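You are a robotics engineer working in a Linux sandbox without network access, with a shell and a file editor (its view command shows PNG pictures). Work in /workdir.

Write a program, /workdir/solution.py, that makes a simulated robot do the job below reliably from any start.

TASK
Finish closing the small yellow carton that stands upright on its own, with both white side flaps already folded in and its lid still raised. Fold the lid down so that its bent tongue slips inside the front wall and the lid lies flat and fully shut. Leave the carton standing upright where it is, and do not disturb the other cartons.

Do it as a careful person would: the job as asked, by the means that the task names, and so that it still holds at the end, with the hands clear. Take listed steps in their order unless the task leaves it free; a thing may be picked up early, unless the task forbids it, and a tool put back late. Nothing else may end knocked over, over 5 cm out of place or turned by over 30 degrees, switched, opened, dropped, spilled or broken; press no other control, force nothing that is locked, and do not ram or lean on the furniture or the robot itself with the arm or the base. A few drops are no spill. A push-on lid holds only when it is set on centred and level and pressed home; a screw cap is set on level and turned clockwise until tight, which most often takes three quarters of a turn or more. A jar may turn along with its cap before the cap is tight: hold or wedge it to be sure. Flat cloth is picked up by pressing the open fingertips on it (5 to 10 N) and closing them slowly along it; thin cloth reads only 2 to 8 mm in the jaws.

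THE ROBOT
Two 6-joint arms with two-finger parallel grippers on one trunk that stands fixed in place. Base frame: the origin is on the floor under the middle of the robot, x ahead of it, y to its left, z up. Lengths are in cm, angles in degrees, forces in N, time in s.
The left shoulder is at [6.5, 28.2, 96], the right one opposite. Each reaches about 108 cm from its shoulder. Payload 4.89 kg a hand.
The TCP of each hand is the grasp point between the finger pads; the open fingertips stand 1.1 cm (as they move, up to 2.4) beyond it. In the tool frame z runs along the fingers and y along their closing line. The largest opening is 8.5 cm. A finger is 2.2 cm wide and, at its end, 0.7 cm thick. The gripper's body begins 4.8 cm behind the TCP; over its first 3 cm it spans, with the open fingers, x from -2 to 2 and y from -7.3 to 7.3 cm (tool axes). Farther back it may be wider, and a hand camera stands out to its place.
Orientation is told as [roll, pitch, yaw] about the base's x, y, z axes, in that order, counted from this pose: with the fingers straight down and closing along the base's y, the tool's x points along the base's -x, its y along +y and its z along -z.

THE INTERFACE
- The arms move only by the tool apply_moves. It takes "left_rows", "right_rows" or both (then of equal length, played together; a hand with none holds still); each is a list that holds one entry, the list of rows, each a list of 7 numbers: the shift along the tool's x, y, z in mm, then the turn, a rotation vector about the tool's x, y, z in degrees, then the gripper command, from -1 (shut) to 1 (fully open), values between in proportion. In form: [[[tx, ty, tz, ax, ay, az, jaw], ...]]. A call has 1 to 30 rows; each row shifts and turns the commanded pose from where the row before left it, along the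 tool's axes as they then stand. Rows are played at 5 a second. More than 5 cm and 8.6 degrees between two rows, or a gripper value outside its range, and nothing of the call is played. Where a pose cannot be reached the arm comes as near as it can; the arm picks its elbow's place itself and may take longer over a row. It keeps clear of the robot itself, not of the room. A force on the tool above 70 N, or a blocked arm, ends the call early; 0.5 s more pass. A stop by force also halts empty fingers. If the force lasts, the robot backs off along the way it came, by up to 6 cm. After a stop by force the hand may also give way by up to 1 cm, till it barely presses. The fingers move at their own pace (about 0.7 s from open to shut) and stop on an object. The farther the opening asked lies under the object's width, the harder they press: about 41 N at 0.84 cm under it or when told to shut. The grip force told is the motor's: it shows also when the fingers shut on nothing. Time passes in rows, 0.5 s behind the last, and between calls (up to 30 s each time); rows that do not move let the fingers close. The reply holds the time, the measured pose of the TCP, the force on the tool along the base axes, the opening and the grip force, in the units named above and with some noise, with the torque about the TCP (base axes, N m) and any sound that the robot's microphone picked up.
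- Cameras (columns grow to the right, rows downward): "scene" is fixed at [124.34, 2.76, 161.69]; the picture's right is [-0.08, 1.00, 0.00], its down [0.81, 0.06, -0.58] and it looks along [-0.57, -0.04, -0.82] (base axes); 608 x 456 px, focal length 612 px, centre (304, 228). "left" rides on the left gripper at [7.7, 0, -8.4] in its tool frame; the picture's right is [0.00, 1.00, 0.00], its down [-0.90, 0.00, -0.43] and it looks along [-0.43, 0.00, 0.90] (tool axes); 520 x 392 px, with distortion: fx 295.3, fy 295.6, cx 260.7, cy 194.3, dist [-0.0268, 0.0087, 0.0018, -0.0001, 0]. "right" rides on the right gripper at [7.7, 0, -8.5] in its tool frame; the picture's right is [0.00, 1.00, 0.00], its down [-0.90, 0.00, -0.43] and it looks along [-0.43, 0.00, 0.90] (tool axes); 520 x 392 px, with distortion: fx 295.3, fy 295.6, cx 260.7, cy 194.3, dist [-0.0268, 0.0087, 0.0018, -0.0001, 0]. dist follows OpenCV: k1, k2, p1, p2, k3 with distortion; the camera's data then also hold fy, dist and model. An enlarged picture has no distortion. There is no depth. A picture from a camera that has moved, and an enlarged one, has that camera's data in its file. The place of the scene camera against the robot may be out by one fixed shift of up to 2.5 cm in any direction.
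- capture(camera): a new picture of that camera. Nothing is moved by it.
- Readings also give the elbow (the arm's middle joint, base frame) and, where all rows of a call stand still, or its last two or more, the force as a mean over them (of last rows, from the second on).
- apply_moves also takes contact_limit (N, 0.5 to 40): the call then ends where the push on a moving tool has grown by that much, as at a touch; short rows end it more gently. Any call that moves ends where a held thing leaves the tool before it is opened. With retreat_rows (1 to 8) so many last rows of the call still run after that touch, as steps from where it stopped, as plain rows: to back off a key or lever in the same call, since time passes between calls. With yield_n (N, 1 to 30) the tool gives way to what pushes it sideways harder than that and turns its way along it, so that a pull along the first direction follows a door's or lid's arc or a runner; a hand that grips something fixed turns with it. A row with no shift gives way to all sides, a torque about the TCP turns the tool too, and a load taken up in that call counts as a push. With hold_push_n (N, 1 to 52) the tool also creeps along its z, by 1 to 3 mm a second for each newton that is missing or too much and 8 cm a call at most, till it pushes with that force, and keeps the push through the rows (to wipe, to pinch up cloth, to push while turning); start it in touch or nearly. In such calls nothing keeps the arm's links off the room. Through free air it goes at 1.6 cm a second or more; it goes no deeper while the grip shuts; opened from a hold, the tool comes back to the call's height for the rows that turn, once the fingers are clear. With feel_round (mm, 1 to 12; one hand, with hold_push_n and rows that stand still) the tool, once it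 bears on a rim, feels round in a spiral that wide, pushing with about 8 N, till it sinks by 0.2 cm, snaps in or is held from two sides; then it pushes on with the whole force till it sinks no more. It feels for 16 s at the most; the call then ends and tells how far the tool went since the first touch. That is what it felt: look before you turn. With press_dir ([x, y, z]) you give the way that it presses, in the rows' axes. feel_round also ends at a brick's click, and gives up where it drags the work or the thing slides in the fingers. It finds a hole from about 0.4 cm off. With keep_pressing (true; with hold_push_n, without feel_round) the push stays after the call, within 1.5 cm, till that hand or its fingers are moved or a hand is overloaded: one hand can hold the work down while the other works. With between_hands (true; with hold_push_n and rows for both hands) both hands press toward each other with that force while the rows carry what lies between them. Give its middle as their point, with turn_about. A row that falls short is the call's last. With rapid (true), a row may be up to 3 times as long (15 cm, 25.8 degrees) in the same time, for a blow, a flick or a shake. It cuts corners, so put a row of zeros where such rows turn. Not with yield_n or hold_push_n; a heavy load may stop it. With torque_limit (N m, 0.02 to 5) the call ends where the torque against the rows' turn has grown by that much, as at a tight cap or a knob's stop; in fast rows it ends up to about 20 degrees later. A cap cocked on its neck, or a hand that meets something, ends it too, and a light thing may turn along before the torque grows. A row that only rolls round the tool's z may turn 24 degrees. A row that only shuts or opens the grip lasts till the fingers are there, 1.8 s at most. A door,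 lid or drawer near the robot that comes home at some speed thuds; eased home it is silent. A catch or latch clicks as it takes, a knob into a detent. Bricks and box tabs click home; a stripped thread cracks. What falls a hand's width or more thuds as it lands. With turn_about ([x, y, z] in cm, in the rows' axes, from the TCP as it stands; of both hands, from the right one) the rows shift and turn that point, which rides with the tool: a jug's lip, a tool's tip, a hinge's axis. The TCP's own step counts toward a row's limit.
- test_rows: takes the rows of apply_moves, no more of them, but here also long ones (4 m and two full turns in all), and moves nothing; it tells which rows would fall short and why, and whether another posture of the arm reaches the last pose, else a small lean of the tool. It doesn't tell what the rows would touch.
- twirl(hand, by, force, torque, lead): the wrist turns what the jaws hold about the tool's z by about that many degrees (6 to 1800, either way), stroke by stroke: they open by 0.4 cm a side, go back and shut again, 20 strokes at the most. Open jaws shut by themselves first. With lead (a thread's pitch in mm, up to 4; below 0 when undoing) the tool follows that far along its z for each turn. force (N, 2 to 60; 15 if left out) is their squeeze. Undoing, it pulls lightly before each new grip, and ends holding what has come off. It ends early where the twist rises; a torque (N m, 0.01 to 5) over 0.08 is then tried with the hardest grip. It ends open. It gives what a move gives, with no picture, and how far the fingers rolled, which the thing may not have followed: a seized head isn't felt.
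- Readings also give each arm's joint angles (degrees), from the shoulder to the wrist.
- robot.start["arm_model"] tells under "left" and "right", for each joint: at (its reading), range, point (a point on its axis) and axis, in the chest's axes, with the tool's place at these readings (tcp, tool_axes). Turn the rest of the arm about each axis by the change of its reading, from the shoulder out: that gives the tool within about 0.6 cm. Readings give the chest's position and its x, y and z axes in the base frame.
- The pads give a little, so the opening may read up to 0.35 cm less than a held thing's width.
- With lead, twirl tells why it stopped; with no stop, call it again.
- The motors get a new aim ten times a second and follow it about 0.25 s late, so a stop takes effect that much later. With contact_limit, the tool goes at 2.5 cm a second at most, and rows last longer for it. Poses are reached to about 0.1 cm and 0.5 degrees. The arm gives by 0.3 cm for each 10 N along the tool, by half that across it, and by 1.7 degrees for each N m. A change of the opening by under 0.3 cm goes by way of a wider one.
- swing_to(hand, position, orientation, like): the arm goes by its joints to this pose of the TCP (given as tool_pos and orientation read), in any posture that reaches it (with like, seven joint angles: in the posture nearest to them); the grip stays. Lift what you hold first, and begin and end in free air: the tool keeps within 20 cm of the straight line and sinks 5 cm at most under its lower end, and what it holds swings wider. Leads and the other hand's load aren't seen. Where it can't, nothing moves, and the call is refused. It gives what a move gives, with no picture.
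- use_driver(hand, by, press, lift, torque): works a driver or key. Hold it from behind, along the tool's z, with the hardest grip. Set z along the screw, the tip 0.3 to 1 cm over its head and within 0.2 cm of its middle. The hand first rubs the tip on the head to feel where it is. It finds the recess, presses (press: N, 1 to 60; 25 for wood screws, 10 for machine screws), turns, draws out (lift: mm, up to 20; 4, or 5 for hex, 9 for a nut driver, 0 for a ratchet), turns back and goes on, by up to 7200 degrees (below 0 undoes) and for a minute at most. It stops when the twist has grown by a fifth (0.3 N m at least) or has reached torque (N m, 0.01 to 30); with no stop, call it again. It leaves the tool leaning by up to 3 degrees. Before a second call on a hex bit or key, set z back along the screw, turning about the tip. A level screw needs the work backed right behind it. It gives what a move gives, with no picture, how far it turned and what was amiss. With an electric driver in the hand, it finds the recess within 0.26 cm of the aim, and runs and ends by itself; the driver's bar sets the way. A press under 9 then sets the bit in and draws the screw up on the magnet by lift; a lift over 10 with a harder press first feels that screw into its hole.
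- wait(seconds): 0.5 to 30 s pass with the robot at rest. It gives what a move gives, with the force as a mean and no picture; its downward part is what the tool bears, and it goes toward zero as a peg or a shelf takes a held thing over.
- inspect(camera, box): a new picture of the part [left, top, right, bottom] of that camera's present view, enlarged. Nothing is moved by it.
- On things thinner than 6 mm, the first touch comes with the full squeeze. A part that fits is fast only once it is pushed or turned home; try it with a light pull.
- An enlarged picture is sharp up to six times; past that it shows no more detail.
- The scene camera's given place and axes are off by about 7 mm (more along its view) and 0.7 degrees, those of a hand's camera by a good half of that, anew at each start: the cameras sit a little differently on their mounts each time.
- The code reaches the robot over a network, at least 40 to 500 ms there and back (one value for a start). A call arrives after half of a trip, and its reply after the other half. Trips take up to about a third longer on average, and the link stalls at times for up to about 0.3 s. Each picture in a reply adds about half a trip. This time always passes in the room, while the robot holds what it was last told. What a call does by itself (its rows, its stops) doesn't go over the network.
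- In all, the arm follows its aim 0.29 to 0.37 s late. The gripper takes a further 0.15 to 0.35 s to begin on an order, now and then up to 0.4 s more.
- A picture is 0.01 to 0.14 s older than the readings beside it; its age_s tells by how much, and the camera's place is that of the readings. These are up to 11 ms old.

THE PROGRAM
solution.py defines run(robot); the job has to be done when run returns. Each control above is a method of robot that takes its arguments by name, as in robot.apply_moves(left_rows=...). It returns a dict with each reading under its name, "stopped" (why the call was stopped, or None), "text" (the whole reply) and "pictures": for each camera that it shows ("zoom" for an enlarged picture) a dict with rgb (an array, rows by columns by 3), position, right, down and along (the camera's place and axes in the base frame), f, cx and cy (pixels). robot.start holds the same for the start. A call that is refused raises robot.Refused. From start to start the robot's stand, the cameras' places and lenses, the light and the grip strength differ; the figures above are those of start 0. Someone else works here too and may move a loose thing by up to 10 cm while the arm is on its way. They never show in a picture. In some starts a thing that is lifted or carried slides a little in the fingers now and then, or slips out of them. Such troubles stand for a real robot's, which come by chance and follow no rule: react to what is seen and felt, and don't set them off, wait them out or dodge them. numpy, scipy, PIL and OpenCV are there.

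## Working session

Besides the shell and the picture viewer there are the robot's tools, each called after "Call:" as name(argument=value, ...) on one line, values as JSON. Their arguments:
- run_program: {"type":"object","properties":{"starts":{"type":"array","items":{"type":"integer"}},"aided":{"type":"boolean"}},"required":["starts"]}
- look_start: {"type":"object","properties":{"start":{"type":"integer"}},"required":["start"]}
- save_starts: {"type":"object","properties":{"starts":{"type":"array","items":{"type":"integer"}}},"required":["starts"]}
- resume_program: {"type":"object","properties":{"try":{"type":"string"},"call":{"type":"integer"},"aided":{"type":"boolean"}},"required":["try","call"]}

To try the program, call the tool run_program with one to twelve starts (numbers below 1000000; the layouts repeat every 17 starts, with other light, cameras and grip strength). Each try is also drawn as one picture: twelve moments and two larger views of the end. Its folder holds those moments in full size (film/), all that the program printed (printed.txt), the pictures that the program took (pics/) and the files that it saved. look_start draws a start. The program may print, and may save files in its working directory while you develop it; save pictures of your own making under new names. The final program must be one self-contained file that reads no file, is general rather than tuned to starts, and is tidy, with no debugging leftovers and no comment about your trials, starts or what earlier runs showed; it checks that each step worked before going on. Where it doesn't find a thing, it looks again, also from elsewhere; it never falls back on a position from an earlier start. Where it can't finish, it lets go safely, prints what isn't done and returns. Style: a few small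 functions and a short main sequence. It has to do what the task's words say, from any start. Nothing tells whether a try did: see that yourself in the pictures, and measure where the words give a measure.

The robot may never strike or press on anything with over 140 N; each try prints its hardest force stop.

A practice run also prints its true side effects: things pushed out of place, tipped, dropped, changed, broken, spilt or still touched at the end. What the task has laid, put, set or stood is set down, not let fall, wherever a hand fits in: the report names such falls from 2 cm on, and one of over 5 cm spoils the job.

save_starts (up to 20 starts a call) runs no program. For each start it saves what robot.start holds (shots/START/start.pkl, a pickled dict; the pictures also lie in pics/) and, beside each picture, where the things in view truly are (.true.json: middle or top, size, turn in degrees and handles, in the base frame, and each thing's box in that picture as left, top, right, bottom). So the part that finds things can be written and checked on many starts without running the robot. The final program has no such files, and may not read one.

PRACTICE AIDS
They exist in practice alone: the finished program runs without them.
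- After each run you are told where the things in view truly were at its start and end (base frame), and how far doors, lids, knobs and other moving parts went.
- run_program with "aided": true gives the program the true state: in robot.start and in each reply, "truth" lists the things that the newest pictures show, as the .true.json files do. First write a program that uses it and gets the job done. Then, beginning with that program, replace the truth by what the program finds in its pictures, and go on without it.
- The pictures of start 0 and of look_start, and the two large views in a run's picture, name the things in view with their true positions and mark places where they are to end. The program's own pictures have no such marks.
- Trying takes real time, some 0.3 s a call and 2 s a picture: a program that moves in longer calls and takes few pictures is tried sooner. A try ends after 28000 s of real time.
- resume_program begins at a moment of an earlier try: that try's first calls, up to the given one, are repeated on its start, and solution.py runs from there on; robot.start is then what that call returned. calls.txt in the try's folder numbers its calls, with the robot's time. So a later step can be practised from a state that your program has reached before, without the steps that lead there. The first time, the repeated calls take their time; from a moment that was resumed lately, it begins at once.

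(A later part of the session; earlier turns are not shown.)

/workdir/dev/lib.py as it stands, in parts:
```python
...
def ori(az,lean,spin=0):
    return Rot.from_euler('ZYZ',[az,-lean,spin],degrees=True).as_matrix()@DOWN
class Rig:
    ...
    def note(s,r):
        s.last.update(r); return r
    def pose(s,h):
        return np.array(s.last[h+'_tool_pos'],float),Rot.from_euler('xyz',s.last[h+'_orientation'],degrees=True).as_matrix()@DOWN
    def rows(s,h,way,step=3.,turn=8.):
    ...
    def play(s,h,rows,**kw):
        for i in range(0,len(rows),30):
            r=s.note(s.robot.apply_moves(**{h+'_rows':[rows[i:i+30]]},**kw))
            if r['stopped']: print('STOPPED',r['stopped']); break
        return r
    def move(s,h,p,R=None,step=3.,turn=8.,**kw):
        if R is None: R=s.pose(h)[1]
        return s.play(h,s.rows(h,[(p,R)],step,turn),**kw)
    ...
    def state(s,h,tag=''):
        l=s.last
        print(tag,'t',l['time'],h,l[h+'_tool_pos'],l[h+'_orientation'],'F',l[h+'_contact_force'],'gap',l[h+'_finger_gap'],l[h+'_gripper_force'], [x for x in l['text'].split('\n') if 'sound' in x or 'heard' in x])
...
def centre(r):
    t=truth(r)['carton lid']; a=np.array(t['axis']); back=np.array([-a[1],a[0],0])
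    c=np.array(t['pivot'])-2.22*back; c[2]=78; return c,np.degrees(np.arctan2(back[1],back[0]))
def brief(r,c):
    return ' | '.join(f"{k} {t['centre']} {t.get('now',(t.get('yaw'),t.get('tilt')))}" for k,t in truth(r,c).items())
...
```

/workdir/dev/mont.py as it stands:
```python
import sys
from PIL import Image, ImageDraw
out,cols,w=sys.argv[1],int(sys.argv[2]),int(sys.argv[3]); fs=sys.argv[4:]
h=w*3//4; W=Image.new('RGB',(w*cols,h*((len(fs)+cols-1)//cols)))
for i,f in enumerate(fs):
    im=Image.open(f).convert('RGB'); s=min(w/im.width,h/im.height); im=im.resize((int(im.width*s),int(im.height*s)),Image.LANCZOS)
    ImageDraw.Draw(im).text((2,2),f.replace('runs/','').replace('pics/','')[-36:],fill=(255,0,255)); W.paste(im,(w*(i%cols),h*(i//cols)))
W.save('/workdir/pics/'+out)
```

```bash
cd /workdir/runs/004_start2; cut -c1-150 printed.txt | head -20; python3 /workdir/dev/mont.py m1.png 4 440 pics/*zoom.png
```

```text
[86.98  0.   78.  ] 0.0
 t 3.5 left [84.66, 14.09, 91.19] [0.2, -50.1, -80.0] F [0.2, 0.2, 0.2] gap 8.5 0.0 []
carton lid [88.2, 0.0, 84.5] 25.0 | lid tuck [86.9, 0.0, 86.0] 100.0 | far-side dust flap [87.1, 1.1, 82.3] 90.0 | label-side dust flap [86.9, -1.1, 8
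10 [88.77  0.   88.75] t 12.5 right [88.76, -0.19, 88.87] [0.2, -20.3, -0.1] F [0.5, 0.2, 0.2] gap 0.01 32.7 []
     carton lid [88.2, 0.0, 84.5] 25.0 | lid tuck [86.9, 0.0, 86.0] 100.0 | far-side dust flap [87.1, 1.1, 82.3] 90.0 | label-side dust flap [86.9, -1
20 [88.15  0.   88.58] t 14.7 right [88.11, -0.1, 88.7] [0.1, -19.9, 0.0] F [0.1, 0.0, 0.3] gap 0.01 33.2 []
     carton lid [88.2, 0.0, 84.5] 25.0 | lid tuck [86.9, 0.0, 86.0] 100.0 | far-side dust flap [87.1, 1.1, 82.3] 90.0 | label-side dust flap [86.9, -1
30 [87.56  0.   88.31] t 16.9 right [87.56, 0.05, 88.29] [0.1, -19.9, 0.0] F [0.3, -0.4, -0.6] gap 0.01 33.1 []
     carton lid [88.0, 0.0, 84.4] 30.4 | lid tuck [86.5, 0.0, 85.7] 100.0 | far-side dust flap [87.1, 1.1, 82.3] 90.0 | label-side dust flap [86.9, -1
40 [87.03  0.   87.94] t 19.1 right [86.89, -0.02, 87.92] [-0.2, -20.3, 0.1] F [-1.0, 0.6, -0.8] gap 0.01 33.2 []
     carton lid [87.6, 0.0, 84.1] 41.1 | lid tuck [85.9, 0.0, 85.2] 100.0 | label-side dust flap [86.8, -1.1, 82.3] 90.0 | far-side dust flap [87.0, 1
50 [86.58  0.   87.48] t 21.1 right [86.57, -0.05, 87.47] [-0.2, -20.3, 0.1] F [-0.9, -0.5, -0.8] gap 0.01 30.7 []
     carton lid [87.4, 0.0, 83.9] 49.3 | lid tuck [85.6, 0.0, 84.7] 100.0 | label-side dust flap [86.8, -1.1, 82.3] 90.0 | far-side dust flap [87.0, 1
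60 [86.21  0.   86.95] t 23.4 right [86.33, 0.07, 86.93] [0.2, -19.7, -0.1] F [0.0, -0.2, -0.7] gap 0.01 33.2 []
     carton lid [87.2, 0.0, 83.6] 58.9 | lid tuck [85.2, 0.0, 84.1] 100.0 | far-side dust flap [87.0, 1.1, 82.3] 90.0 | label-side dust flap [86.8, -1
70 [85.94  0.   86.37] t 25.6 right [85.97, -0.06, 86.35] [0.2, -19.7, -0.1] F [-0.1, 0.6, 0.3] gap 0.01 32.6 []
     carton lid [87.0, 0.0, 83.2] 69.9 | lid tuck [85.0, 0.0, 83.3] 100.0 | label-side dust flap [86.8, -1.1, 82.3] 90.0 | far-side dust flap [87.0, 1
75 [85.84  0.   86.06] t 27.6 right [85.77, 0.09, 86.15] [-0.2, -20.3, 0.1] F [0.2, 0.8, 0.6] gap 0.01 33.4 []
     carton lid [86.9, 0.0, 83.1] 73.8 | lid tuck [84.9, 0.0, 83.0] 100.0 | label-side dust flap [86.8, -1.1, 82.3] 90.0 | far-side dust flap [87.0, 1
80 [85.77  0.   85.74] t 29.7 right [85.82, 0.12, 85.62] [-0.2, -20.3, 0.1] F [-1.1, 0.6, -0.7] gap 0.01 33.0 []
```

View /workdir/pics/m1.png

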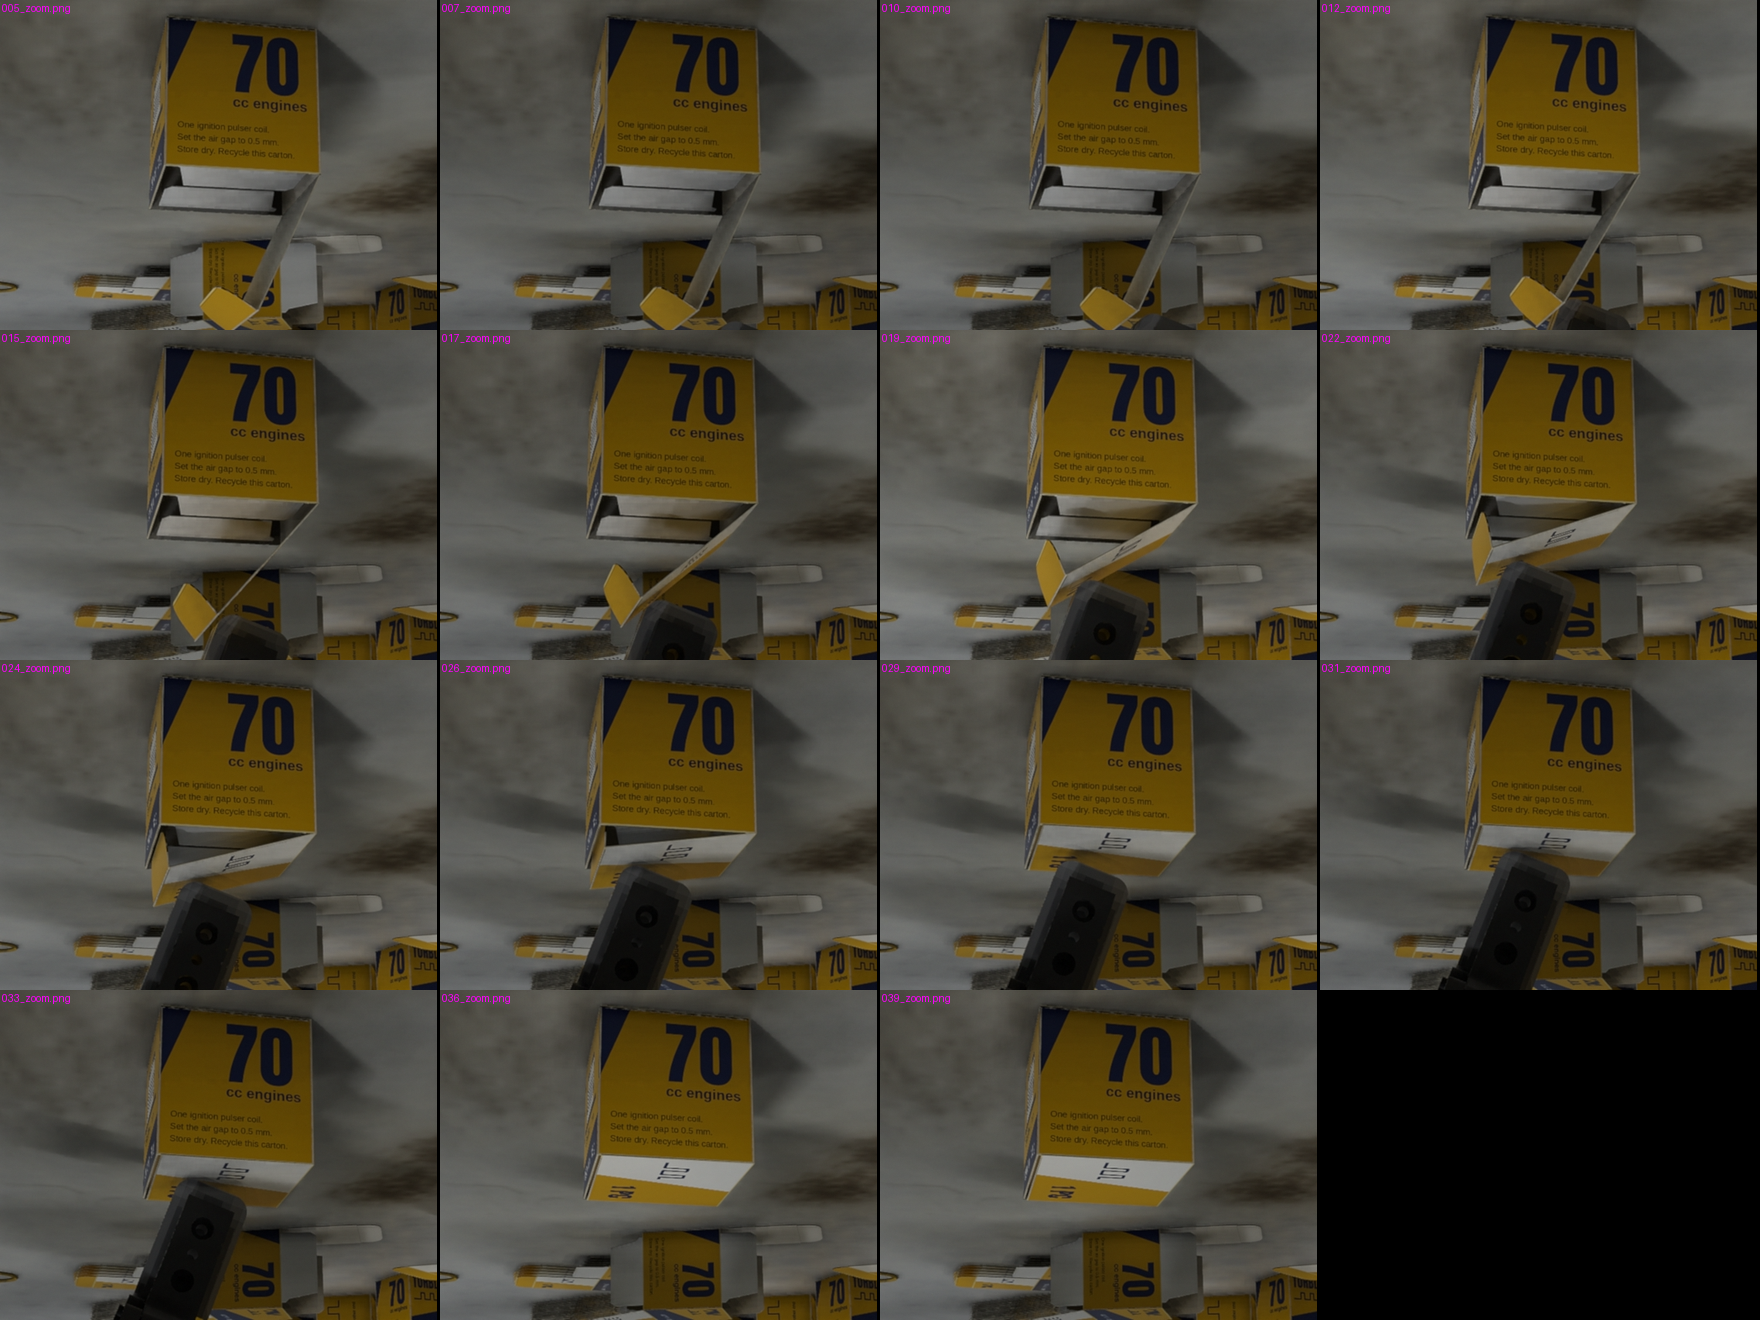

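View /workdir/runs/004_start2/film.png

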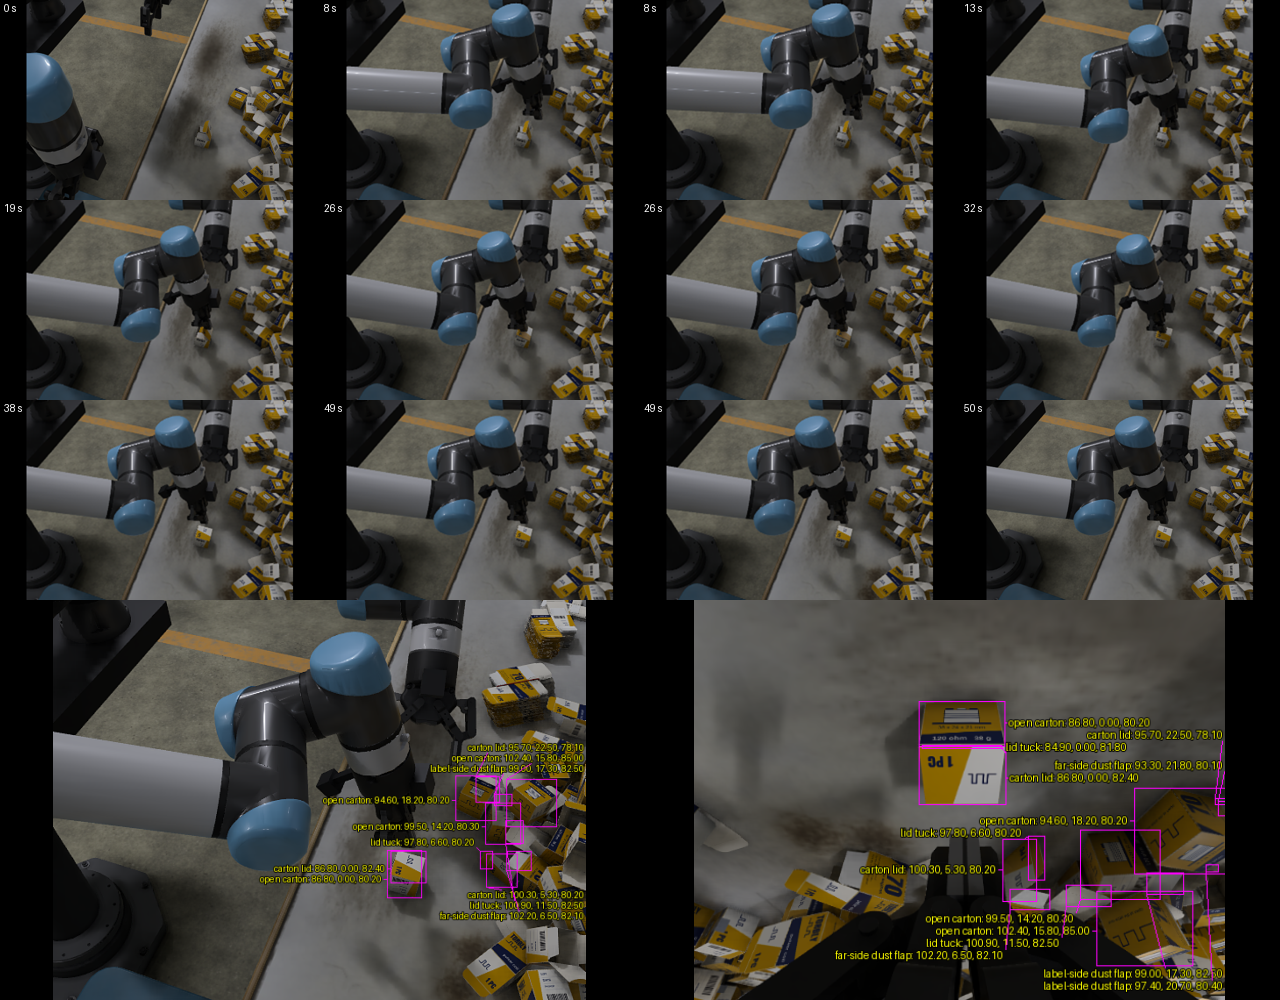

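```bash
cd /workdir; cat > dev/e3.py <<'E'
def run(robot):
    g=Rig(robot); c,yaw=centre(robot.start); c0=c.copy(); log={}
    rng=np.random.default_rng(int(robot.start['left_tool_pos'][0]*1000))
    for h,s in (('left',1),('right',-1)):
        g.move(h,[74,24*s,114],ori(-25*s,20),step=4.5)
    for h in ('left','right'):
        r=robot.inspect(camera=h,box=[0,0,520,392]); log['survey_'+h]=(r['pictures']['zoom'],r['truth'])
    c,yaw=centre(r)
    h='left' if rng.random()<.5 else 'right'; g.jaw[h]=-1.
    lean=rng.choice([20,25,35]); R=ori(0,lean)
    def view(name,R=R):
        a=np.radians(13); look=R@np.array([-np.sin(a),0,np.cos(a)])
        g.move(h,c+[0,0,4]-20*look-R@np.array([7.7,0,-8.5]),R)
        r=robot.inspect(camera=h,box=[100,0,420,240]); log[name]=(r['pictures']['zoom'],r['truth']); return r
    r=view('hover')
    try: c1,yaw=centre(r)
    except KeyError:
        c1,yaw=centre(robot.capture(camera='scene'))
    if np.linalg.norm(c1-c)>.5:
        print('MOVED',c0,c,c1,yaw); c=c1; R=ori(yaw,lean); r=view('hover2',R)
    off=rng.choice([-1,1],3)*[.5,.6,.5]
    tip=R@np.array([1.1,0,2.4]); Y=Rot.from_euler('z',yaw,degrees=True).as_matrix()
    def at(th,r=3.4):
        th=np.radians(th); return c+off+Y@(np.array([2.22,0,4.47])+r*np.array([-np.sin(th),0,np.cos(th)]))-tip
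    g.play(h,g.rows(h,[(at(0)+[0,0,2.5],R),(at(0),R)],step=1))
    r=g.play(h,g.rows(h,[(at(t),R) for t in range(4,91,4)]+[(at(90)-[0,0,1],R)],step=.25),contact_limit=3)
    print('RES',h,lean,off,'end',g.pose(h)[0]+tip-c); g.state(h); print([l for l in r['text'].split('\n') if not l.startswith(('left','right','chest'))])
    r=g.note(robot.wait(seconds=1)); g.state(h)
    g.move(h,g.pose(h)[0]+[0,0,5],R,step=1)
    r=view('after',R); print('RES',brief(r,c))
    r=view('after_low',ori(yaw,40))
    robot.capture(camera='scene')
    pickle.dump(log,open('log.pkl','wb'))
E
cat dev/lib.py dev/e3.py > solution.py
```

```text
(no output)
```

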